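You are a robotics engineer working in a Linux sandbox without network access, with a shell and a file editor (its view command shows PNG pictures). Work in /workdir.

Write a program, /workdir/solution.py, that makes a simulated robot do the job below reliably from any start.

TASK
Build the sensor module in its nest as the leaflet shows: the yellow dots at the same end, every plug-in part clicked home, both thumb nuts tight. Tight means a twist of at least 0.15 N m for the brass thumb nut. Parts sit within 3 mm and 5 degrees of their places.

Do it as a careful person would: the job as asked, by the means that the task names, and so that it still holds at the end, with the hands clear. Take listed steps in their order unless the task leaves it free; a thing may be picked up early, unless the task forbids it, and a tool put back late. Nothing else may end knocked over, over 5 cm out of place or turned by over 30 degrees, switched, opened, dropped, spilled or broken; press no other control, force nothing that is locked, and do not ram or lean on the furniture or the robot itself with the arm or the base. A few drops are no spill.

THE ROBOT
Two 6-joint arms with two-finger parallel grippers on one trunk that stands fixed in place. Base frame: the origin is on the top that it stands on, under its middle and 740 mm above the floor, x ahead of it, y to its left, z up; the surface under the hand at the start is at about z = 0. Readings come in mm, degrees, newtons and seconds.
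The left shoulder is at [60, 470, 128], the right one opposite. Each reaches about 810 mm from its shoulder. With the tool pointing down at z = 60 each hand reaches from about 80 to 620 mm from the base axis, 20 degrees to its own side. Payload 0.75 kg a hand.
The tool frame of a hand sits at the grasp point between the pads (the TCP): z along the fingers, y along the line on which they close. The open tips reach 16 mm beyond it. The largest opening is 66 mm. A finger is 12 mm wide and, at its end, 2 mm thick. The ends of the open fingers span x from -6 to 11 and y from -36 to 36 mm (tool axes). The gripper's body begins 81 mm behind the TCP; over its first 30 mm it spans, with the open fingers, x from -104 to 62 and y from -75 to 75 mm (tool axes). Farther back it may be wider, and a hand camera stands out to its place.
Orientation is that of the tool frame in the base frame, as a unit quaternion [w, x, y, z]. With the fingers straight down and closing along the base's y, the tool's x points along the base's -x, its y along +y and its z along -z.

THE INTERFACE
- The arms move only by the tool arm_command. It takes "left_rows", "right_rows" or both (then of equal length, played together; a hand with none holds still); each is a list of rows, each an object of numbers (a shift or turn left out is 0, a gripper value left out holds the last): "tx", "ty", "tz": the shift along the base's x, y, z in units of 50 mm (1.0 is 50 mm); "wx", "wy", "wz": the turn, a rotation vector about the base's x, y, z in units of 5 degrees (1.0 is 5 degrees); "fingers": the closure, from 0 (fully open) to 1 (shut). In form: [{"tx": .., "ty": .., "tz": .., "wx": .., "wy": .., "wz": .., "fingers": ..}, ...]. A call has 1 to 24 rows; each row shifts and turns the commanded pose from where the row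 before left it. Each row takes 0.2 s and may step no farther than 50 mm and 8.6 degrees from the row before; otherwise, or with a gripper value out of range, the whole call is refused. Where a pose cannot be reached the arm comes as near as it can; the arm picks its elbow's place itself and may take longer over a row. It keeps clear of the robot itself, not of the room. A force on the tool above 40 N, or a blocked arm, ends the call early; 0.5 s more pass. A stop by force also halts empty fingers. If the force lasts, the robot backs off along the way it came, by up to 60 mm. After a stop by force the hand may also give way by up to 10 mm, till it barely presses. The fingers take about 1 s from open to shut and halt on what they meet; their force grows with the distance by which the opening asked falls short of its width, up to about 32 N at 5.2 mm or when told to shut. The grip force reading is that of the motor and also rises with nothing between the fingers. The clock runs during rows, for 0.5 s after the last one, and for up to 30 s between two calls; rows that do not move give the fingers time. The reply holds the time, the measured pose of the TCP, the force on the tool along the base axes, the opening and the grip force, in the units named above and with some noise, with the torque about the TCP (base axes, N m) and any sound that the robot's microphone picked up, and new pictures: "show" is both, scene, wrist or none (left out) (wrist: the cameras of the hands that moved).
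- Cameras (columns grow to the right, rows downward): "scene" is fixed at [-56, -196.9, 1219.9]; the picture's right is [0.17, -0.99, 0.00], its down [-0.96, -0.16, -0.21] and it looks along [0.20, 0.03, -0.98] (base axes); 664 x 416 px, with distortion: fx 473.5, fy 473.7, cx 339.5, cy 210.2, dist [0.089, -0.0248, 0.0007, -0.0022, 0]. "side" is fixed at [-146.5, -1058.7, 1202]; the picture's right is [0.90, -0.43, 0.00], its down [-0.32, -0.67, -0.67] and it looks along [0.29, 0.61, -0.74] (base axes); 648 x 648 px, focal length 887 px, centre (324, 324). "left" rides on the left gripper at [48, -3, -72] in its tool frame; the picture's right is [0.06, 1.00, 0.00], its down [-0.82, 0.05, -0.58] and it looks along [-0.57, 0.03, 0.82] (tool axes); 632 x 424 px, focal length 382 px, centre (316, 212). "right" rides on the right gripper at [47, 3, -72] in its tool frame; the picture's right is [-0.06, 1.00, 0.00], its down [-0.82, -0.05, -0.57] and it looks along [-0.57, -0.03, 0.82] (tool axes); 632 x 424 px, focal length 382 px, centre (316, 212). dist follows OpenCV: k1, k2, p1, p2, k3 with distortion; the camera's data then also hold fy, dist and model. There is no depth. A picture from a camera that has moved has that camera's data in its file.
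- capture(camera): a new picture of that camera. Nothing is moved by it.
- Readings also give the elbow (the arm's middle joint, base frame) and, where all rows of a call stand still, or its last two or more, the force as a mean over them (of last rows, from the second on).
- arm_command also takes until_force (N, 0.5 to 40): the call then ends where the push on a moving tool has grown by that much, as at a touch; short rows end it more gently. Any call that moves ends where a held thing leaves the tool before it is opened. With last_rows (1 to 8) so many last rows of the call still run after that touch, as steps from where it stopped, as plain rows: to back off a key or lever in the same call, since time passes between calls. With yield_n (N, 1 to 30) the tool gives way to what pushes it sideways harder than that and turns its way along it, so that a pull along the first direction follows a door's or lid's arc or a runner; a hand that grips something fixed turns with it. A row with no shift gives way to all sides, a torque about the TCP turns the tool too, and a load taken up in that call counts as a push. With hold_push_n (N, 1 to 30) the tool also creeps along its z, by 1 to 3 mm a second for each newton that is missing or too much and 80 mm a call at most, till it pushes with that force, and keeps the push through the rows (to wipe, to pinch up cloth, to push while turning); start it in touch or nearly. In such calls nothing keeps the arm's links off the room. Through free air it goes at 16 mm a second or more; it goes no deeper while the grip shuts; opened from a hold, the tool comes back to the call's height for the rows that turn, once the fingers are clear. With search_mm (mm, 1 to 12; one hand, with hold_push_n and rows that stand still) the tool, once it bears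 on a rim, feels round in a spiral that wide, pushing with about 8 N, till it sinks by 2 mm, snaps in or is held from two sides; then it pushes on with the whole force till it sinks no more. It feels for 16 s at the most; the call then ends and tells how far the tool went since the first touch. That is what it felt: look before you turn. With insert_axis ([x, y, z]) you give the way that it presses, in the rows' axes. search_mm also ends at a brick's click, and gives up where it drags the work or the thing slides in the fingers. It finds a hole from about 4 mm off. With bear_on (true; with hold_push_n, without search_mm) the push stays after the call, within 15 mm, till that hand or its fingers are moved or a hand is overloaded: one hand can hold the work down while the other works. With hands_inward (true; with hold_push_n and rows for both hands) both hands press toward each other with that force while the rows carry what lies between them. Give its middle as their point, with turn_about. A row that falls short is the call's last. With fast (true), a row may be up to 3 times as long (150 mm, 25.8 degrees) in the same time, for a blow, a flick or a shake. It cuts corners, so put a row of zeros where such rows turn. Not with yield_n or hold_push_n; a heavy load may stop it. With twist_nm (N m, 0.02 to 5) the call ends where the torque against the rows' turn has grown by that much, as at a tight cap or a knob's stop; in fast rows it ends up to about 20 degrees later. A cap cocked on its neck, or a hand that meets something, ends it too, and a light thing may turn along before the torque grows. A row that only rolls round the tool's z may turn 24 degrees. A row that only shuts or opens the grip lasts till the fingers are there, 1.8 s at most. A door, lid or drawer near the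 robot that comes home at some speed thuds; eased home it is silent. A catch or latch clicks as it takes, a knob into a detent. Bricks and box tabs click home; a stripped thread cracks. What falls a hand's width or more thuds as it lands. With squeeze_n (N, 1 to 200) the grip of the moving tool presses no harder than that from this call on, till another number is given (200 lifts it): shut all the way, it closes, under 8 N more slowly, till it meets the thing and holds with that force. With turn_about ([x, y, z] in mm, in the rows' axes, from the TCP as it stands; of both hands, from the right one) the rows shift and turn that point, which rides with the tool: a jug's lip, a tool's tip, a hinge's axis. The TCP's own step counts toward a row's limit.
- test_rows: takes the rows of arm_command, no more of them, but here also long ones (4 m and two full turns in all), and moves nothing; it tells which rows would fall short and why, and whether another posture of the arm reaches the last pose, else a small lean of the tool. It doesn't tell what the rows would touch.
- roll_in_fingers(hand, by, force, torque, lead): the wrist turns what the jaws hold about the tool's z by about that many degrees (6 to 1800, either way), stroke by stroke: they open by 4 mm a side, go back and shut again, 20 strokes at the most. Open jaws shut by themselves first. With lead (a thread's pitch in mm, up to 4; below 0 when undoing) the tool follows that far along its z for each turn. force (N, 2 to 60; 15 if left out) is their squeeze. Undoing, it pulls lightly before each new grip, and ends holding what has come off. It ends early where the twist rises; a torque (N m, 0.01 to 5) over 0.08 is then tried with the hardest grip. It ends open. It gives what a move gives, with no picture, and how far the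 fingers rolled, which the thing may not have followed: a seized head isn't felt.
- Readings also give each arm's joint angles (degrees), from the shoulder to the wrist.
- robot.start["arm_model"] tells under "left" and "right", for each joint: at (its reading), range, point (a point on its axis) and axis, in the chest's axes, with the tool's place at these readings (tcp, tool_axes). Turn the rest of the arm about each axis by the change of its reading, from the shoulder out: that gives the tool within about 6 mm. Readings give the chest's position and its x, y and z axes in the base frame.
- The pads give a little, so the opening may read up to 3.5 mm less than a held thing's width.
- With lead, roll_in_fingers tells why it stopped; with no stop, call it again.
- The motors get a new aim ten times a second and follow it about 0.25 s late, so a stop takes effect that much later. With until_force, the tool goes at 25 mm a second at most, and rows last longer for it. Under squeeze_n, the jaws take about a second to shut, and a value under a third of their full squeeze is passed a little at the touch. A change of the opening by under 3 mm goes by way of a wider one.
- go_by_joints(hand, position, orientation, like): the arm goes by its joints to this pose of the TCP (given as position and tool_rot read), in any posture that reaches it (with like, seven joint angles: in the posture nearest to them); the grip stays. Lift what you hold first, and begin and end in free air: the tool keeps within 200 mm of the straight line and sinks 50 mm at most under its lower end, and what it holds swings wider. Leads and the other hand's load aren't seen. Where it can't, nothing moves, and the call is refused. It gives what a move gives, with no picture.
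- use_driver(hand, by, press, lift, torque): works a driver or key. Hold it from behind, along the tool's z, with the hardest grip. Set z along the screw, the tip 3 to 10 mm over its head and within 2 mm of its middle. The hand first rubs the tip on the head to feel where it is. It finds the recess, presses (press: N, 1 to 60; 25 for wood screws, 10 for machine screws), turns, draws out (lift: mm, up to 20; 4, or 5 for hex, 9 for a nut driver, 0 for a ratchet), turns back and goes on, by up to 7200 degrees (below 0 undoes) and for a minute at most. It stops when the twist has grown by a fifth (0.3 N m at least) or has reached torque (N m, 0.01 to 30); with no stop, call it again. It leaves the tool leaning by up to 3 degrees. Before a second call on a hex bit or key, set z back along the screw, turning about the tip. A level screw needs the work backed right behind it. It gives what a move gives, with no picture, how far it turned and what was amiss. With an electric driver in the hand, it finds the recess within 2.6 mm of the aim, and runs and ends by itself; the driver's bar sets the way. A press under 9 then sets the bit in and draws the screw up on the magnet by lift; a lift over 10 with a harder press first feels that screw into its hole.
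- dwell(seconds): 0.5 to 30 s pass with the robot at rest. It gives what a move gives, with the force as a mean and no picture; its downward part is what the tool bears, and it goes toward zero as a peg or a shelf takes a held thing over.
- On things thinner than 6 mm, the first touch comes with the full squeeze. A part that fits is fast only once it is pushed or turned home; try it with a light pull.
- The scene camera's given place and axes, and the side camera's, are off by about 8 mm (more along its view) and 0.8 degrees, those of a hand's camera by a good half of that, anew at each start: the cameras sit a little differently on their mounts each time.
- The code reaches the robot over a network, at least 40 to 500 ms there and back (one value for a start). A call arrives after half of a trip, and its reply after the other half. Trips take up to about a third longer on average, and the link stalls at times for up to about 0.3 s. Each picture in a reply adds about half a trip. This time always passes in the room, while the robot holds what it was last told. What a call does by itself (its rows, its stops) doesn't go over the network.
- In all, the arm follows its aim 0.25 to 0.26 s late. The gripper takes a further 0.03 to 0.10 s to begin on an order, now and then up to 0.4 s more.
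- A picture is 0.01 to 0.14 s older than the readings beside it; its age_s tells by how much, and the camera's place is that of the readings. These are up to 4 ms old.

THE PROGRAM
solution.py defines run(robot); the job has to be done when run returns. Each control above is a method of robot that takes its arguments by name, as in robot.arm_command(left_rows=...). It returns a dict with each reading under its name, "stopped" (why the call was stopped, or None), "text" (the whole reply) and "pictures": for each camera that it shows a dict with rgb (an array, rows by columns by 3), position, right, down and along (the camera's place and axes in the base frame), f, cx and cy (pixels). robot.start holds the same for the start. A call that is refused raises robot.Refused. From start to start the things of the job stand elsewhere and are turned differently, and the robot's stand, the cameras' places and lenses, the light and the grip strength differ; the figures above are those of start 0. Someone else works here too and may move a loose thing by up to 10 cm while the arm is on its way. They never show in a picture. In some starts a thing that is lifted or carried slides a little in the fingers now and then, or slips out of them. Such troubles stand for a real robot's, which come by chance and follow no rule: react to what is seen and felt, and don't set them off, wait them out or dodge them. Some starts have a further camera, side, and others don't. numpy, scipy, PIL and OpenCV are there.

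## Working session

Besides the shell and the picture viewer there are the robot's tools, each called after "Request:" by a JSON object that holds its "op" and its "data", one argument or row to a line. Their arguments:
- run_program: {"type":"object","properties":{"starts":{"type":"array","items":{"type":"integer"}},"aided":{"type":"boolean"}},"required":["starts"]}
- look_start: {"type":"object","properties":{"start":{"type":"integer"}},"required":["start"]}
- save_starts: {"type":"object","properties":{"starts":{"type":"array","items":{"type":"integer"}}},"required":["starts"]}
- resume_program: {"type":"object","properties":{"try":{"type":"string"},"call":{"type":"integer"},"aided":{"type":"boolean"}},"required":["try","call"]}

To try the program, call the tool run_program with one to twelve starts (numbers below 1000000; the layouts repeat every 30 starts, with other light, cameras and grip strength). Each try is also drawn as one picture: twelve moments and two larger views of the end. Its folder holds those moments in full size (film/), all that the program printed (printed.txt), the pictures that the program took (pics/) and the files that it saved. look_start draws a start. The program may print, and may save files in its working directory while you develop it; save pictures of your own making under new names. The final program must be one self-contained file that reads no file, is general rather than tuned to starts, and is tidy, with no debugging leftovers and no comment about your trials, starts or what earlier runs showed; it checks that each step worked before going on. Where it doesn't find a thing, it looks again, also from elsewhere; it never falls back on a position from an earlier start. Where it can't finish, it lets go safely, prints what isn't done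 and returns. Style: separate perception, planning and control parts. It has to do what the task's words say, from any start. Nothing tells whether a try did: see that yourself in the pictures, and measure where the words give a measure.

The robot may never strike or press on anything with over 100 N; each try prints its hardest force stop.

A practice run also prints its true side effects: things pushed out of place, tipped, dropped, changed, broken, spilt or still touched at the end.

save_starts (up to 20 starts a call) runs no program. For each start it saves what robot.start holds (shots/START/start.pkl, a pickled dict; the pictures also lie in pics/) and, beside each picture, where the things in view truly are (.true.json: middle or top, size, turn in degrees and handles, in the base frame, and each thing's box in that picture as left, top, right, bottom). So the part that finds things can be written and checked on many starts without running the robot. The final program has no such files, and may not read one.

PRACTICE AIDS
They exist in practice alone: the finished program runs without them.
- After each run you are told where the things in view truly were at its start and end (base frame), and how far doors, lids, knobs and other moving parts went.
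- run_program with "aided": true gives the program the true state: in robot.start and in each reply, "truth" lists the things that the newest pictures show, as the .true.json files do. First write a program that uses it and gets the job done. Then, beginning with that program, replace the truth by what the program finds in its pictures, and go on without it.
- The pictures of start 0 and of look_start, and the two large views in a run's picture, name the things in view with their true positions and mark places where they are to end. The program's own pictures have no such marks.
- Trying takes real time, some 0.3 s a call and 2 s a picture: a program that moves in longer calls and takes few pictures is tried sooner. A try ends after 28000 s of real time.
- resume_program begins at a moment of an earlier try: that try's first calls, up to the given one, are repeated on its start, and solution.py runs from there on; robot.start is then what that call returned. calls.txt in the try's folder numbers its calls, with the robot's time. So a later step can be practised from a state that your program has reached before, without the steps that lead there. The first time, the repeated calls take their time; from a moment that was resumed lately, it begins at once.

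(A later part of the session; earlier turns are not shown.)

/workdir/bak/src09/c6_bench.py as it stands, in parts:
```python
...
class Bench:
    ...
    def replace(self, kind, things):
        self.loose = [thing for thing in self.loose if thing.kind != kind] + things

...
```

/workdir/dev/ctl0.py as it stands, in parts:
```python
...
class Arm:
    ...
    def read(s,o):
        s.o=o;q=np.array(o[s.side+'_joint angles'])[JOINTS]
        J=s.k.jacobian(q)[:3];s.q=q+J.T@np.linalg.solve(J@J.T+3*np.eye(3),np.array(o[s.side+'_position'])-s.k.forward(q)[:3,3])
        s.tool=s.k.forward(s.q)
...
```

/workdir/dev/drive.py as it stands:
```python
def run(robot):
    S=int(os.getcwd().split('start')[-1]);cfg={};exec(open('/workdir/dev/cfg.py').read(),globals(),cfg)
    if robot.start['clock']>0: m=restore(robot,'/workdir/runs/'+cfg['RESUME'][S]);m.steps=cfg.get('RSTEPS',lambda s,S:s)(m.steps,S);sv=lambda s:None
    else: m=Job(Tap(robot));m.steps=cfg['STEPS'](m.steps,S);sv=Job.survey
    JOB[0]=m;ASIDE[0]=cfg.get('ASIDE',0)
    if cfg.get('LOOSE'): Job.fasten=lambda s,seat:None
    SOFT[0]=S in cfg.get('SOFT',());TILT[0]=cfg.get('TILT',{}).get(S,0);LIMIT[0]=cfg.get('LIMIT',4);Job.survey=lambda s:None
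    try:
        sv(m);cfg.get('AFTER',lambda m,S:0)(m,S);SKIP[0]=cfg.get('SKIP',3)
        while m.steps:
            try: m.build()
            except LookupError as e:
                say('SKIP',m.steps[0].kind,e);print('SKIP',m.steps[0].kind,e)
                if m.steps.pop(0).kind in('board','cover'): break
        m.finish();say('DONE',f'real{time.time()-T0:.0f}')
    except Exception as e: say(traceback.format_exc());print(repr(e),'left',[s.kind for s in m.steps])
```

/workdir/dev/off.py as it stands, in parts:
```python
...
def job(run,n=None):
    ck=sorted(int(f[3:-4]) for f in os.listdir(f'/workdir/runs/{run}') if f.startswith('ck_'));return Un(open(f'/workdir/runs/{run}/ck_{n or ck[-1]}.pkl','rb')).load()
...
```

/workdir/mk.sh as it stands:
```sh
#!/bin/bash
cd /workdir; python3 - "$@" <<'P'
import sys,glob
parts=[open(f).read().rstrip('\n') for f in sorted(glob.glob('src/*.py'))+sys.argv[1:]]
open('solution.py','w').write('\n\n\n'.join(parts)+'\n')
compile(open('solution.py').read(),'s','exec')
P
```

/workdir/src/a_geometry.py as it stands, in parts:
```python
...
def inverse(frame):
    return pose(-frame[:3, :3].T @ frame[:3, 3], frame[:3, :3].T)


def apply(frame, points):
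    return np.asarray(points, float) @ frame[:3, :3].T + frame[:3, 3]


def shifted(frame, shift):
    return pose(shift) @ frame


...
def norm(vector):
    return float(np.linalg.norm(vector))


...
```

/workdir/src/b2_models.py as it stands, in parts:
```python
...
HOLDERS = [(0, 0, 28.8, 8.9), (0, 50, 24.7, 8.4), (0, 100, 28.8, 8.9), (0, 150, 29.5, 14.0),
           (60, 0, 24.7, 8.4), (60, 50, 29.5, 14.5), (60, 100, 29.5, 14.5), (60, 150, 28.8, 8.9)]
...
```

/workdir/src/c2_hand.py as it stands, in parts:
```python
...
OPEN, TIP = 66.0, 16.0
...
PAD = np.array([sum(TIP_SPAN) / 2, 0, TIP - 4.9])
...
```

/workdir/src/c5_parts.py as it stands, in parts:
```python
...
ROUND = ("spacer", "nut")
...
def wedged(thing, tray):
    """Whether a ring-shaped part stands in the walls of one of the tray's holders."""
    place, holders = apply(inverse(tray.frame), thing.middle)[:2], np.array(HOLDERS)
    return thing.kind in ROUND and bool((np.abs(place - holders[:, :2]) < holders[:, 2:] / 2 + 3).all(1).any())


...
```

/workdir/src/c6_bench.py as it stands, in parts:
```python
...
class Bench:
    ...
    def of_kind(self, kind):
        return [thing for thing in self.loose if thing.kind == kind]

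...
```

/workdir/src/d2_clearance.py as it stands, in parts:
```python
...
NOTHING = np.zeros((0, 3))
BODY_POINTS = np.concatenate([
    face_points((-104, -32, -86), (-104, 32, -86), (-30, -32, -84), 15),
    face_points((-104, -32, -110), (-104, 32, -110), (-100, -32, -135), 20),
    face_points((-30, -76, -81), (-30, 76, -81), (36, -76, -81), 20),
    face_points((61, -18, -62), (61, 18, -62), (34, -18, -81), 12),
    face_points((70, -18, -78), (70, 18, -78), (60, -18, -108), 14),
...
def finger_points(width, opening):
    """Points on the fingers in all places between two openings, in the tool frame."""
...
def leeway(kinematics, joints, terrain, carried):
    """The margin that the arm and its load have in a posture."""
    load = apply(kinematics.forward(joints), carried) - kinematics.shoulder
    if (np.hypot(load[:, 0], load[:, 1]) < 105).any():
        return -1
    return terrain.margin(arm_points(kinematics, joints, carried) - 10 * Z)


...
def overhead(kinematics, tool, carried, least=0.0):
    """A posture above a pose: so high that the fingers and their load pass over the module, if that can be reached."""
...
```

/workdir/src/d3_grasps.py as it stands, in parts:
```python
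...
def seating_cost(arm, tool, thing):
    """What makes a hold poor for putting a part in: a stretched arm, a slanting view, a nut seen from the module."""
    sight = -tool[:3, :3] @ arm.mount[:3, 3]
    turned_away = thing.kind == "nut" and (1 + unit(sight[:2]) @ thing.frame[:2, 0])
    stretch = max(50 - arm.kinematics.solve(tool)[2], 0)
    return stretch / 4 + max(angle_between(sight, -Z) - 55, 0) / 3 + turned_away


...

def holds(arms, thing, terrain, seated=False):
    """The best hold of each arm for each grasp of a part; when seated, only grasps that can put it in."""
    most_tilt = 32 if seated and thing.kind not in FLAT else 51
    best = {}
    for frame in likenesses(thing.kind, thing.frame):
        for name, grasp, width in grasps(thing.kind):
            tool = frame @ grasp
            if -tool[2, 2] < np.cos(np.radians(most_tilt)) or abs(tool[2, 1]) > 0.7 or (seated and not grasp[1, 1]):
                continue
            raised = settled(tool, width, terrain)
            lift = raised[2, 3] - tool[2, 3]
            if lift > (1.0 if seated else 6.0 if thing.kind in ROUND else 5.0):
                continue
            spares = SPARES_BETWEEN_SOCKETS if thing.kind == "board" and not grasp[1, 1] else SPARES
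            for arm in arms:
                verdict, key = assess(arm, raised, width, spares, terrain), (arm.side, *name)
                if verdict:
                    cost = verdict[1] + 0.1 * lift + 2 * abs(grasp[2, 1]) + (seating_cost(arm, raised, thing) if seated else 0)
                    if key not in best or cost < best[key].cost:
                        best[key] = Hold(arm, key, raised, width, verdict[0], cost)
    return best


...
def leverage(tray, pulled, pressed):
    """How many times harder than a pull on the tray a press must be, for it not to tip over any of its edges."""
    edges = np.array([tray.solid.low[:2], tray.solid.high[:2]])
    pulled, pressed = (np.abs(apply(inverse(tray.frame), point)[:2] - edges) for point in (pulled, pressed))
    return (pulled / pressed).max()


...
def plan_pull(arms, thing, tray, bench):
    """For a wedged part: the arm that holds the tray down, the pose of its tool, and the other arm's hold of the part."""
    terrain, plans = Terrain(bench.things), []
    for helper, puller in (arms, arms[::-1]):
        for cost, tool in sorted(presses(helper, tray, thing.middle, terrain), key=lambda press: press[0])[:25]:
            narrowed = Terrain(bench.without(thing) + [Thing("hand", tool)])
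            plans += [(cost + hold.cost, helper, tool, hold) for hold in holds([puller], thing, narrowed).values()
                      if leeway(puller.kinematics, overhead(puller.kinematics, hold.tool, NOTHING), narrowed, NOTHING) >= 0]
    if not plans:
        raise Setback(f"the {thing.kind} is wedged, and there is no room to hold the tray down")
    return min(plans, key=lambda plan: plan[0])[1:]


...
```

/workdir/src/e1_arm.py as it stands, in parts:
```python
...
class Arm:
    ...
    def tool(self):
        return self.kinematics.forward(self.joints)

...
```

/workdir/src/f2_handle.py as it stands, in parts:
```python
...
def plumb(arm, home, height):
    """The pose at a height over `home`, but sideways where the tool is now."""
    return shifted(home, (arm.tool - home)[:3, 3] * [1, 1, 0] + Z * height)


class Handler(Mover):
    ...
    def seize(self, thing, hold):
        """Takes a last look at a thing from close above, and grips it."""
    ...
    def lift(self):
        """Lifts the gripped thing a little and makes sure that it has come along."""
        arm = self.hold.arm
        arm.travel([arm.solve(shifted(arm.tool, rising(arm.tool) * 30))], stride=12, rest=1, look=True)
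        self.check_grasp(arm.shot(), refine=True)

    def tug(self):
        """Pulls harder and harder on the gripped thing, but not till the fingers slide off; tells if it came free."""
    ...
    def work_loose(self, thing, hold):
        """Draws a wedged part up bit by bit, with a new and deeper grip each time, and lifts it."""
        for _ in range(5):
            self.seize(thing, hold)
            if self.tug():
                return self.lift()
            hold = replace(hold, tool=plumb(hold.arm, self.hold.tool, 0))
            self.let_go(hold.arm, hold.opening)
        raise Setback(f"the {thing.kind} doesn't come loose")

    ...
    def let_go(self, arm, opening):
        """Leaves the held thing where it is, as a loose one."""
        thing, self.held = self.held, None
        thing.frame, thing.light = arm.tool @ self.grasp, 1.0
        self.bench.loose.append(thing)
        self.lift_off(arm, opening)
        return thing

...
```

View /tmp/w.png

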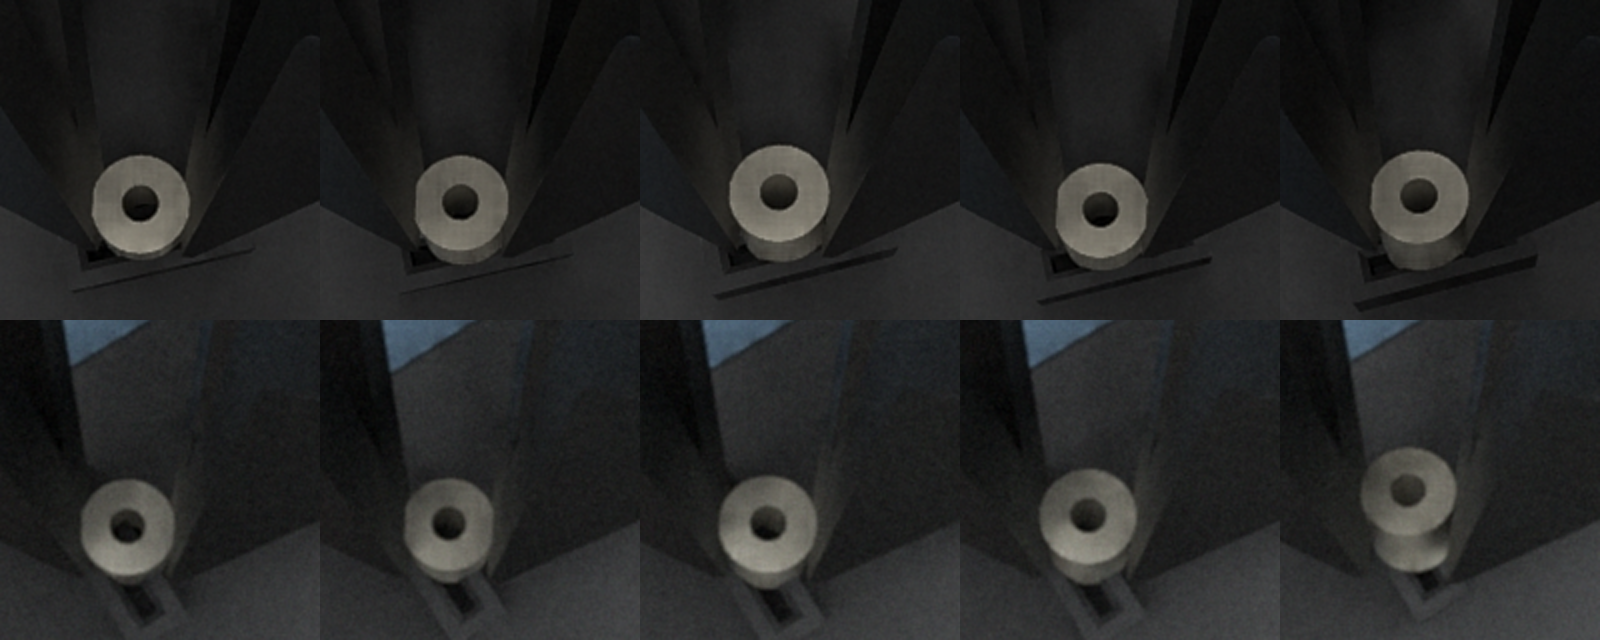

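```bash
cd /workdir/dev; cat t91.py; cat off.py; cd ..; python3 - <<'P'
def sub(f,a,b,n=1):
    s=open(f).read(); assert s.count(a)==n,(f,a,s.count(a)); open(f,'w').write(s.replace(a,b))
sub('src/d3_grasps.py','''    """For a wedged part: the arm that holds the tray down, the pose of its tool, and the other arm's hold of the part."""
''','''    """For a wedged part: the arm that holds the tray down, the pose of its tool, and the other arm's hold of the part.

    The fingers had best close across the holder, so that the part can rock out of it along its walls.
    """
''')
sub('src/d3_grasps.py','''            plans += [(cost + hold.cost, helper, tool, hold) for hold in holds([puller], thing, narrowed).values()
                      if leeway(puller.kinematics, overhead(puller.kinematics, hold.tool, NOTHING), narrowed, NOTHING) >= 0]
''','''            for hold in holds([puller], thing, narrowed, across=tray.frame[:3, 0]).values():
                if leeway(puller.kinematics, overhead(puller.kinematics, hold.tool, NOTHING), narrowed, NOTHING) >= 0:
                    plans.append((cost + hold.cost, helper, tool, hold))
''')
sub('src/d3_grasps.py','''def holds(arms, thing, terrain, seated=False):
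    """The best hold of each arm for each grasp of a part; when seated, only grasps that can put it in."""
''','''def holds(arms, thing, terrain, seated=False, across=np.zeros(3)):
    """The best hold of each arm for each grasp of a part; when seated, only grasps that can put it in.

    Given a direction, the fingers are to close across it as nearly as they can.
    """
''')
sub('src/d3_grasps.py','''                    cost = verdict[1] + 0.1 * lift + 2 * abs(grasp[2, 1]) + (seating_cost(arm, raised, thing) if seated else 0)
''','''                    cost = verdict[1] + 0.1 * lift + 2 * abs(grasp[2, 1]) + 20 * (tool[:3, 1] @ across) ** 2
                    cost += seating_cost(arm, raised, thing) if seated else 0
''')
sub('src/f2_handle.py','''        for _ in range(5):
            self.seize(thing, hold)
            if self.tug():
                return self.lift()
            hold = replace(hold, tool=plumb(hold.arm, self.hold.tool, 0))
            self.let_go(hold.arm, hold.opening)
''','''        floor = thing.frame[2, 3]
        for _ in range(5):
            self.seize(thing, hold)
            if self.tug():
                return self.lift()
            hold = replace(hold, tool=plumb(hold.arm, hold.tool, 0))
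            self.let_go(hold.arm, hold.opening).frame[2, 3] = floor + 3
''')
P
./mk.sh dev/harness.py dev/spy.py dev/drive.py
```

```text
from off import *
import time
m=job('025_start2',28)
t=min(m.bench.of_kind('spacer'),key=lambda t:norm(t.middle-[239,208,16]));tray=m.bench.of_kind('tray')[0]
t.frame=pose((236,205.5,8.3));print(wedged(t,tray))
t0=time.time();a,T,hold=plan_pull(m.arms,t,tray,m.bench);print(time.time()-t0)
tip=apply(T,PAD[0]*X+TIP*Z)
other=np.vstack([apply(hold.tool,BODY_POINTS),apply(hold.tool,finger_points(12.,26.))]);mine=np.vstack([apply(T,BODY_POINTS),apply(T,finger_points(0.,0.))])
print(a.side,tip.round(),a.solve(T).round(),round(leverage(tray,t.middle,tip),2),hold.key,round(hold.cost,1),hold.tool[:3,2].round(2),hold.tool[:3,0].round(2),np.linalg.norm(other[:,None]-mine,axis=2).min().round())
from lib import *
import os,re,json
_c=os.getcwd();os.chdir('/tmp');exec(open('/workdir/dev/harness.py').read());os.chdir(_c)
def job(run,n=None):
    ck=sorted(int(f[3:-4]) for f in os.listdir(f'/workdir/runs/{run}') if f.startswith('ck_'));return Un(open(f'/workdir/runs/{run}/ck_{n or ck[-1]}.pkl','rb')).load()
def shots(run,m):
    "call number -> Shot"
    W={int(a):float(b) for a,b in re.findall(r'^#(\d+) .*? w ([\d.]+) F',open(f'/workdir/runs/{run}/log.txt').read(),re.M)};out={}
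    for f in sorted(glob.glob(f'/workdir/runs/{run}/pics/*_left.json')+glob.glob(f'/workdir/runs/{run}/pics/*_right.json')):
        n,side=os.path.basename(f)[:-5].split('_');n=int(n);out[n]=(f,side,W.get(n,66))
    return out
def load(m,entry):
    f,side,w=entry;p=json.load(open(f));p=p.get('camera',p);a=m.arms[side=='right'];p['rgb']=cv2.imread(f[:-5]+'.png')[...,::-1].copy()
    for k,al in (('f','focal'),): 
        if k not in p: p[k]=p[al]
    return Shot(a,p,a.kinematics.solve(camera_frame(p)@inverse(a.given_mount),-5),w)
def _ss(s,d): s.__dict__.update(d);s.solid=d.get('solid') or SHAPES[s.kind]
Thing.__setstate__=_ss
```

```bash
cd /workdir/dev; cat > t92.py <<'P'
from off import *
import time
rng=np.random.default_rng(0)
for run in ('040_start122','040_start152','040_start182','040_start212'):
  for k in range(4):
    m=job(run,28)
    t=min(m.bench.of_kind('spacer'),key=lambda t:norm(t.middle-[239,208,16]));tray=m.bench.of_kind('tray')[0]
    d=np.r_[rng.normal(size=2)*(0 if k==0 else 2.0),0]
    t.frame=shifted(t.frame,d)
    t0=time.time()
    try: a,T,hold=plan_pull(m.arms,t,tray,m.bench)
    except Setback as e: print(run,d,wedged(t,tray),'FAIL',apply(inverse(tray.frame),t.middle));continue
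    tip=apply(T,PAD[0]*X+TIP*Z)
    other=np.vstack([apply(hold.tool,BODY_POINTS),apply(hold.tool,finger_points(12.,26.))]);mine=np.vstack([apply(T,BODY_POINTS),apply(T,finger_points(0.,0.))])
    print(run,d,wedged(t,tray),a.side,tip.round(),round(leverage(tray,t.middle,tip),2),hold.key[1:],round(hold.cost,1),'z',hold.tool[:3,2].round(2),'y',hold.tool[:3,1].round(2),hold.opening,np.linalg.norm(other[:,None]-mine,axis=2).min().round(),round(time.time()-t0,1))
P
python3 t92.py
```

```text
040_start122 [ 0. -0.  0.] True right [306. 177.   8.] 1.63 (0, np.int64(20)) 8.1 z [ 0.28 -0.19 -0.94] y [-0.56 -0.83 -0.  ] 26.0 23.0 2.9
040_start122 [1.28 0.21 0.  ] True right [306. 177.   8.] 1.62 (0, np.int64(20)) 8.1 z [ 0.28 -0.19 -0.94] y [-0.56 -0.83 -0.  ] 26.0 22.0 2.3
040_start122 [-1.07  0.72  0.  ] True right [306. 177.   8.] 1.64 (0, np.int64(20)) 7.8 z [ 0.28 -0.19 -0.94] y [-0.56 -0.83 -0.  ] 26.0 24.0 2.4
040_start122 [2.61 1.89 0.  ] True right [306. 177.   8.] 1.61 (0, np.int64(20)) 8.1 z [ 0.28 -0.19 -0.94] y [-0.56 -0.83 -0.  ] 26.0 22.0 2.4
040_start152 [-0. -0.  0.] True right [307. 176.   8.] 1.63 (0, np.int64(20)) 4.8 z [ 0.32 -0.13 -0.94] y [-0.38 -0.93 -0.  ] 26.0 21.0 3.2
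040_start152 [-1.25  0.08  0.  ] True right [307. 176.   8.] 1.65 (0, np.int64(20)) 4.8 z [ 0.32 -0.13 -0.94] y [-0.38 -0.93 -0.  ] 26.0 22.0 3.6
040_start152 [-4.65 -0.44  0.  ] True right [307. 176.   8.] 1.68 (0, np.int64(20)) 4.5 z [ 0.32 -0.13 -0.94] y [-0.38 -0.93 -0.  ] 26.0 24.0 3.5
040_start152 [-2.49 -1.46  0.  ] True right [307. 176.   8.] 1.66 (0, np.int64(20)) 4.8 z [ 0.32 -0.13 -0.94] y [-0.38 -0.93 -0.  ] 26.0 22.0 3.6
040_start182 [-0. -0.  0.] True right [306. 176.   8.] 1.64 (0, np.int64(20)) 5.3 z [ 0.31 -0.14 -0.94] y [-0.41 -0.91 -0.  ] 26.0 21.0 2.8
040_start182 [0.82 2.09 0.  ] False right [306. 176.   8.] 1.63 (0, np.int64(20)) 5.3 z [ 0.31 -0.14 -0.94] y [-0.41 -0.91 -0.  ] 26.0 22.0 2.7
040_start182 [-0.26  2.73  0.  ] False right [306. 176.   8.] 1.64 (0, np.int64(20)) 5.6 z [ 0.31 -0.14 -0.94] y [-0.41 -0.91 -0.  ] 26.0 24.0 2.9
040_start182 [-1.33  0.7   0.  ] True right [306. 176.   8.] 1.65 (0, np.int64(20)) 5.3 z [ 0.31 -0.14 -0.94] y [-0.41 -0.91 -0.  ] 26.0 23.0 3.4
040_start212 [0. 0. 0.] True right [306. 177.   8.] 1.63 (0, np.int64(20)) 5.0 z [ 0.31 -0.14 -0.94] y [-0.4  -0.92 -0.  ] 26.0 20.0 2.3
040_start212 [-1.49 -1.84  0.  ] True right [306. 177.   8.] 1.64 (0, np.int64(20)) 5.0 z [ 0.31 -0.14 -0.94] y [-0.4  -0.92 -0.  ] 26.0 20.0 2.3
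040_start212 [-0.92  0.44  0.  ] True right [306. 177.   8.] 1.64 (0, np.int64(20)) 5.0 z [ 0.31 -0.14 -0.94] y [-0.4  -0.92 -0.  ] 26.0 21.0 3.0
040_start212 [-2.02 -0.42  0.  ] True right [306. 177.   8.] 1.65 (0, np.int64(20)) 5.0 z [ 0.31 -0.14 -0.94] y [-0.4  -0.92 -0.  ] 26.0 21.0 3.4
```

```bash
cd /workdir; sed -i 's|holders\[:, 2:\] / 2 + 3|holders[:, 2:] / 2 + 5|' src/c5_parts.py; ./mk.sh dev/harness.py dev/spy.py dev/drive.py; cd dev; cat > t93.py <<'P'
from off import *
seen={}
for run in sorted(os.listdir('/workdir/runs')):
    if not run[:3].isdigit() or int(run[:3])<25: continue
    ck=sorted(int(f[3:-4]) for f in os.listdir(f'/workdir/runs/{run}') if f.startswith('ck_'))
    if not ck: continue
    try: m=job(run,ck[0])
    except Exception as e: continue
    L=int(run.split('start')[1])%30;H=np.array(HOLDERS)
    for tray in m.bench.of_kind('tray'):
        g=[(np.abs(apply(inverse(tray.frame),t.middle)[:2]-H[:,:2])-H[:,2:]/2).max(1).min().round(1) for t in m.bench.loose if t.kind in ROUND]
        seen.setdefault(L,[]).append(float(min(g)))
for L in sorted(seen): print(L,seen[L],end='; ')
P
python3 t93.py
```

```text
0 [40.8, 41.0, 40.8]; 1 [102.6, 102.9, 92.2]; 2 [0.3, 0.2, -0.2, 1.0, -0.2, 0.0, 0.6, 1.1, -0.5]; 3 [78.7, 79.0, 79.7]; 4 [16.3, 15.8]; 5 [80.3, 80.1]; 6 [39.2, 40.0]; 7 [49.1, 68.4, 49.1, 49.3]; 8 [26.7, 25.9, 26.3]; 9 [60.9, 60.9, 61.0]; 10 [65.4, 66.2, 67.0]; 11 [78.3, 78.3, 78.3, 78.4]; 12 [28.8, 28.6, 29.0]; 13 [45.7, 45.7, 46.1]; 14 [95.1, 95.5, 95.3]; 15 [61.4, 61.9, 62.1]; 16 [95.5, 94.0, 94.3, 93.6]; 17 [14.6, 15.0, 11.9]; 18 [48.5, 48.4]; 19 [38.0]; 20 [27.4, 27.3, 26.6]; 21 [11.4, 12.0, 12.9]; 22 [15.4]; 23 [63.6, 64.7]; 24 [24.0, 24.0]; 25 [17.6, 17.8]; 26 [88.7, 89.7]; 27 [45.0]; 28 [81.0, 81.6, 81.8]; 29 [51.2]; 
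```

Request:
{"op": "run_program", "data": {
  "starts": [122,152,242,272,302,32],
  "aided": true
}}

```text
start 122: the program ran to its end; ended at 263 s after 86 calls; force stops 0; side effects: none; picture: runs/041_start122/film.png
truly, at the start (base frame, mm): circuit board middle [47.0, -293.0, 5.0], turned 24.0 degrees; clear cover middle [374.0, -397.0, 28.0], turned -93.0 degrees; spacer middle [71.0, 68.0, 7.0], turned 140.0 degrees; spacer middle [239.0, 208.0, 16.0], turned 0.0 degrees; spacer middle [231.0, 113.0, 6.0], turned 3.0 degrees; spacer middle [166.0, 231.0, 7.0], turned 40.0 degrees; terminal plug middle [367.0, 289.0, 20.0], turned 148.0 degrees; blade fuse middle [331.0, 408.0, 5.0], turned -10.0 degrees; blade fuse middle [365.0, -1.0, 5.0], turned 73.0 degrees; relay middle [181.0, 383.0, 16.0], turned 19.0 degrees; red sensor card middle [240.0, 155.0, 25.0], turned -90.0 degrees; blue sensor card middle [300.0, 305.0, 25.0], turned -90.0 degrees; yellow sensor card middle [240.0, 255.0, 25.0], turned -90.0 degrees; terminal plug middle [355.0, 224.0, 20.0], turned -169.0 degrees; brass thumb nut middle [482.0, 275.0, 8.0], turned 168.0 degrees; brass thumb nut middle [394.0, 234.0, 16.0], turned 113.0 degrees
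truly, at the end (base frame, mm): circuit board middle [47.0, -293.0, 5.0], turned 24.0 degrees; clear cover middle [374.0, -397.0, 28.0], turned -93.0 degrees; spacer middle [71.0, 68.0, 7.0], turned 140.0 degrees; spacer middle [255.0, -17.0, 35.0], turned -146.0 degrees; spacer middle [232.0, 109.0, 6.0], turned 0.0 degrees; spacer middle [166.0, 231.0, 7.0], turned 40.0 degrees; terminal plug middle [368.0, 286.0, 20.0], turned 148.0 degrees; blade fuse middle [331.0, 408.0, 5.0], turned -10.0 degrees; blade fuse middle [365.0, -1.0, 5.0], turned 73.0 degrees; relay middle [181.0, 383.0, 16.0], turned 19.0 degrees; red sensor card middle [240.0, 152.0, 25.0], turned -90.0 degrees; blue sensor card middle [301.0, 302.0, 25.0], turned -89.0 degrees; yellow sensor card middle [241.0, 252.0, 25.0], turned -90.0 degrees; terminal plug middle [356.0, 222.0, 20.0], turned -169.0 degrees; brass thumb nut middle [482.0, 275.0, 8.0], turned 168.0 degrees; brass thumb nut middle [395.0, 231.0, 16.0], turned 113.0 degrees

start 152: the program ran to its end; ended at 356 s after 130 calls; force stops 2, the hardest at 40 N; side effects: none; picture: runs/041_start152/film.png
truly, at the start (base frame, mm): circuit board middle [47.0, -293.0, 5.0], turned 24.0 degrees; clear cover middle [374.0, -397.0, 28.0], turned -93.0 degrees; spacer middle [71.0, 68.0, 7.0], turned 140.0 degrees; spacer middle [239.0, 208.0, 16.0], turned 0.0 degrees; spacer middle [231.0, 113.0, 6.0], turned 3.0 degrees; spacer middle [166.0, 231.0, 7.0], turned 40.0 degrees; terminal plug middle [367.0, 289.0, 20.0], turned 148.0 degrees; blade fuse middle [331.0, 408.0, 5.0], turned -10.0 degrees; blade fuse middle [365.0, -1.0, 5.0], turned 73.0 degrees; relay middle [181.0, 383.0, 16.0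], turned 19.0 degrees; red sensor card middle [240.0, 155.0, 25.0], turned -90.0 degrees; blue sensor card middle [300.0, 305.0, 25.0], turned -90.0 degrees; yellow sensor card middle [240.0, 255.0, 25.0], turned -90.0 degrees; terminal plug middle [355.0, 224.0, 20.0], turned -169.0 degrees; brass thumb nut middle [482.0, 275.0, 8.0], turned 168.0 degrees; brass thumb nut middle [394.0, 234.0, 16.0], turned 113.0 degrees
truly, at the end (base frame, mm): circuit board middle [47.0, -293.0, 5.0], turned 24.0 degrees; clear cover middle [374.0, -397.0, 28.0], turned -93.0 degrees; spacer middle [71.0, 68.0, 7.0], turned 140.0 degrees; spacer middle [263.0, 338.0, 23.0], turned -31.0 degrees; spacer middle [231.0, 110.0, 6.0], turned 0.0 degrees; spacer middle [255.0, -18.0, 35.0], turned 100.0 degrees; terminal plug middle [475.0, 232.0, 7.0], turned -121.0 degrees; blade fuse middle [321.0, 416.0, 4.0], turned 77.0 degrees; blade fuse middle [365.0, -1.0, 5.0], turned 73.0 degrees; relay middle [181.0, 383.0, 16.0], turned 19.0 degrees; red sensor card middle [177.0, 220.0, 4.0], turned 71.0 degrees; blue sensor card middle [387.0, 324.0, 23.0], turned -114.0 degrees; yellow sensor card middle [141.0, 264.0, 4.0], turned -31.0 degrees; terminal plug middle [322.0, 167.0, 7.0], turned 89.0 degrees; brass thumb nut middle [482.0, 275.0, 8.0], turned 168.0 degrees; brass thumb nut middle [439.0, 220.0, 12.0], turned 65.0 degrees
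spacer: the left arm stopped: stopped in row 12 (left hand): the force on the tool passed its limit at 40 N (the readings are from after the stop); the commanded pose is now the measured one
spacer: the left arm stopped: stopped in row 2 (right hand): the force on the tool passed its limit at 40 N (the readings are from after the stop); the commanded pose is now the measured one
spacer: the spacer has slipped

start 242: the program ran to its end; ended at 415 s after 141 calls; force stops 0; side effects: none; picture: runs/041_start242/film.png
truly, at the start (base frame, mm): circuit board middle [47.0, -293.0, 5.0], turned 24.0 degrees; clear cover middle [374.0, -397.0, 28.0], turned -93.0 degrees; spacer middle [71.0, 68.0, 7.0], turned 140.0 degrees; spacer middle [239.0, 208.0, 16.0], turned 0.0 degrees; spacer middle [231.0, 113.0, 6.0], turned 3.0 degrees; spacer middle [166.0, 231.0, 7.0], turned 40.0 degrees; terminal plug middle [367.0, 289.0, 20.0], turned 148.0 degrees; blade fuse middle [331.0, 408.0, 5.0], turned -10.0 degrees; blade fuse middle [365.0, -1.0, 5.0], turned 73.0 degrees; relay middle [181.0, 383.0, 16.0], turned 19.0 degrees; red sensor card middle [240.0, 155.0, 25.0], turned -90.0 degrees; blue sensor card middle [300.0, 305.0, 25.0], turned -90.0 degrees; yellow sensor card middle [240.0, 255.0, 25.0], turned -90.0 degrees; terminal plug middle [355.0, 224.0, 20.0], turned -169.0 degrees; brass thumb nut middle [482.0, 275.0, 8.0], turned 168.0 degrees; brass thumb nut middle [394.0, 234.0, 16.0], turned 113.0 degrees
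truly, at the end (base frame, mm): circuit board middle [47.0, -293.0, 5.0], turned 24.0 degrees; clear cover middle [374.0, -397.0, 28.0], turned -93.0 degrees; spacer middle [71.0, 68.0, 7.0], turned 140.0 degrees; spacer middle [255.0, -17.0, 35.0], turned -150.0 degrees; spacer middle [231.0, 109.0, 6.0], turned 1.0 degrees; spacer middle [166.0, 231.0, 7.0], turned 40.0 degrees; terminal plug middle [377.0, 297.0, 20.0], turned 148.0 degrees; blade fuse middle [331.0, 408.0, 5.0], turned -10.0 degrees; blade fuse middle [365.0, -1.0, 5.0], turned 73.0 degrees; relay middle [181.0, 383.0, 16.0], turned 19.0 degrees; red sensor card middle [239.0, 151.0, 25.0], turned -90.0 degrees; blue sensor card middle [298.0, 302.0, 25.0], turned -89.0 degrees; yellow sensor card middle [238.0, 251.0, 25.0], turned -89.0 degrees; terminal plug middle [355.0, 238.0, 20.0], turned -159.0 degrees; brass thumb nut middle [482.0, 275.0, 8.0], turned 168.0 degrees; brass thumb nut middle [398.0, 240.0, 16.0], turned 107.0 degrees
spacer: the spacer doesn't come loose

start 272: the program ran to its end; ended at 244 s after 98 calls; force stops 3, the hardest at 40 N; side effects: none; picture: runs/041_start272/film.png
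truly, at the start (base frame, mm): circuit board middle [47.0, -293.0, 5.0], turned 24.0 degrees; clear cover middle [374.0, -397.0, 28.0], turned -93.0 degrees; spacer middle [71.0, 68.0, 7.0], turned 140.0 degrees; spacer middle [239.0, 208.0, 16.0], turned 0.0 degrees; spacer middle [231.0, 113.0, 6.0], turned 3.0 degrees; spacer middle [166.0, 231.0, 7.0], turned 40.0 degrees; terminal plug middle [367.0, 289.0, 20.0], turned 148.0 degrees; blade fuse middle [331.0, 408.0, 5.0], turned -10.0 degrees; blade fuse middle [365.0, -1.0, 5.0], turned 73.0 degrees; relay middle [181.0, 383.0, 16.0], turned 19.0 degrees; red sensor card middle [240.0, 155.0, 25.0], turned -90.0 degrees; blue sensor card middle [300.0, 305.0, 25.0], turned -90.0 degrees; yellow sensor card middle [240.0, 255.0, 25.0], turned -90.0 degrees; terminal plug middle [355.0, 224.0, 20.0], turned -169.0 degrees; brass thumb nut middle [482.0, 275.0, 8.0], turned 168.0 degrees; brass thumb nut middle [394.0, 234.0, 16.0], turned 113.0 degrees
truly, at the end (base frame, mm): circuit board middle [47.0, -293.0, 5.0], turned 24.0 degrees; clear cover middle [374.0, -397.0, 28.0], turned -93.0 degrees; spacer middle [255.0, -17.0, 35.0], turned 146.0 degrees; spacer middle [279.0, 228.0, 20.0], turned -76.0 degrees; spacer middle [235.0, 86.0, 6.0], turned -42.0 degrees; spacer middle [163.0, 225.0, 7.0], turned 40.0 degrees; terminal plug middle [555.0, 419.0, 7.0], turned 32.0 degrees; blade fuse middle [331.0, 408.0, 5.0], turned -10.0 degrees; blade fuse middle [365.0, -1.0, 5.0], turned 73.0 degrees; relay middle [174.0, 378.0, 7.0], turned 1.0 degrees; red sensor card middle [434.0, 109.0, 4.0], turned 179.0 degrees; blue sensor card middle [316.0, 528.0, 4.0], turned -7.0 degrees; yellow sensor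 card middle [532.0, 399.0, 4.0], turned 9.0 degrees; terminal plug middle [525.0, 429.0, 12.0], turned 129.0 degrees; brass thumb nut middle [550.0, 308.0, 8.0], turned 42.0 degrees; brass thumb nut middle [556.0, 334.0, 8.0], turned 75.0 degrees
spacer: the left arm stopped: stopped in row 13 (left hand): the force on the tool passed its limit at 40 N (the readings are from after the stop); the commanded pose is now the measured one
spacer: the left arm stopped: stopped in row 5 (left hand): the force on the tool passed its limit at 40 N (the readings are from after the stop); the commanded pose is now the measured one
spacer: the left arm stopped: stopped in row 3 (left hand): the force on the tool passed its limit at 40 N (the readings are from after the stop); the commanded pose is now the measured one

start 302: the program ran to its end; ended at 249 s after 99 calls; force stops 1, the hardest at 40 N; side effects: none; picture: runs/041_start302/film.png
truly, at the start (base frame, mm): circuit board middle [47.0, -293.0, 5.0], turned 24.0 degrees; clear cover middle [374.0, -397.0, 28.0], turned -93.0 degrees; spacer middle [71.0, 68.0, 7.0], turned 140.0 degrees; spacer middle [239.0, 208.0, 16.0], turned 0.0 degrees; spacer middle [231.0, 113.0, 6.0], turned 3.0 degrees; spacer middle [166.0, 231.0, 7.0], turned 40.0 degrees; terminal plug middle [367.0, 289.0, 20.0], turned 148.0 degrees; blade fuse middle [331.0, 408.0, 5.0], turned -10.0 degrees; blade fuse middle [365.0, -1.0, 5.0], turned 73.0 degrees; relay middle [181.0, 383.0, 16.0], turned 19.0 degrees; red sensor card middle [240.0, 155.0, 25.0], turned -90.0 degrees; blue sensor card middle [300.0, 305.0, 25.0], turned -90.0 degrees; yellow sensor card middle [240.0, 255.0, 25.0], turned -90.0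 degrees; terminal plug middle [355.0, 224.0, 20.0], turned -169.0 degrees; brass thumb nut middle [482.0, 275.0, 8.0], turned 168.0 degrees; brass thumb nut middle [394.0, 234.0, 16.0], turned 113.0 degrees
truly, at the end (base frame, mm): circuit board middle [47.0, -293.0, 5.0], turned 24.0 degrees; clear cover middle [374.0, -397.0, 28.0], turned -93.0 degrees; spacer middle [71.0, 68.0, 7.0], turned 140.0 degrees; spacer middle [255.0, -18.0, 35.0], turned -33.0 degrees; spacer middle [232.0, 110.0, 6.0], turned 0.0 degrees; spacer middle [166.0, 231.0, 7.0], turned 40.0 degrees; terminal plug middle [392.0, 275.0, 15.0], turned 144.0 degrees; blade fuse middle [331.0, 408.0, 5.0], turned -10.0 degrees; blade fuse middle [365.0, -1.0, 5.0], turned 73.0 degrees; relay middle [181.0, 383.0, 16.0], turned 19.0 degrees; red sensor card middle [238.0, 160.0, 24.0], turned -97.0 degrees; blue sensor card middle [318.0, 308.0, 24.0], turned -97.0 degrees; yellow sensor card middle [252.0, 262.0, 25.0], turned -97.0 degrees; terminal plug middle [362.0, 220.0, 20.0], turned -178.0 degrees; brass thumb nut middle [482.0, 275.0, 8.0], turned 168.0 degrees; brass thumb nut middle [402.0, 224.0, 16.0], turned 103.0 degrees
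spacer: the left arm stopped: stopped in row 22 (left hand): the held thing left the tool; the commanded pose is now the measured one
spacer: the left arm stopped: stopped in row 18 (right hand): the force on the tool passed its limit at 40 N (the readings are from after the stop); the commanded pose is now the measured one

start 32: the program ran to its end; ended at 420 s after 141 calls; force stops 1, the hardest at 40 N; side effects: none; picture: runs/041_start32/film.png
truly, at the start (base frame, mm): circuit board middle [47.0, -293.0, 5.0], turned 24.0 degrees; clear cover middle [374.0, -397.0, 28.0], turned -93.0 degrees; spacer middle [71.0, 68.0, 7.0], turned 140.0 degrees; spacer middle [239.0, 208.0, 16.0], turned 0.0 degrees; spacer middle [231.0, 113.0, 6.0], turned 3.0 degrees; spacer middle [166.0, 231.0, 7.0], turned 40.0 degrees; terminal plug middle [367.0, 289.0, 20.0], turned 148.0 degrees; blade fuse middle [331.0, 408.0, 5.0], turned -10.0 degrees; blade fuse middle [365.0, -1.0, 5.0], turned 73.0 degrees; relay middle [181.0, 383.0, 16.0], turned 19.0 degrees; red sensor card middle [240.0, 155.0, 25.0], turned -90.0 degrees; blue sensor card middle [300.0, 305.0, 25.0], turned -90.0 degrees; yellow sensor card middle [240.0, 255.0, 25.0], turned -90.0 degrees; terminal plug middle [355.0, 224.0, 20.0], turned -169.0 degrees; brass thumb nut middle [482.0, 275.0, 8.0], turned 168.0 degrees; brass thumb nut middle [394.0, 234.0, 16.0], turned 113.0 degrees
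truly, at the end (base frame, mm): circuit board middle [47.0, -293.0, 5.0], turned 24.0 degrees; clear cover middle [374.0, -397.0, 28.0], turned -93.0 degrees; spacer middle [71.0, 68.0, 7.0], turned 140.0 degrees; spacer middle [255.0, -18.0, 35.0], turned -143.0 degrees; spacer middle [232.0, 110.0, 6.0], turned 0.0 degrees; spacer middle [166.0, 231.0, 7.0], turned 40.0 degrees; terminal plug middle [375.0, 290.0, 20.0], turned 145.0 degrees; blade fuse middle [331.0, 408.0, 5.0], turned -10.0 degrees; blade fuse middle [365.0, -1.0, 5.0], turned 73.0 degrees; relay middle [181.0, 383.0, 16.0], turned 19.0 degrees; red sensor card middle [236.0, 178.0, 14.0], turned 84.0 degrees; blue sensor card middle [303.0, 303.0, 24.0], turned -92.0 degrees; yellow sensor card middle [241.0, 261.0, 24.0], turned -92.0 degrees; terminal plug middle [359.0, 232.0, 20.0], turned -173.0 degrees; brass thumb nut middle [482.0, 275.0, 8.0], turned 168.0 degrees; brass thumb nut middle [396.0, 234.0, 16.0], turned 109.0 degrees
spacer: the left arm stopped: stopped in row 20 (left hand): the force on the tool passed its limit at 40 N (the readings are from after the stop); the commanded pose is now the measured one
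```

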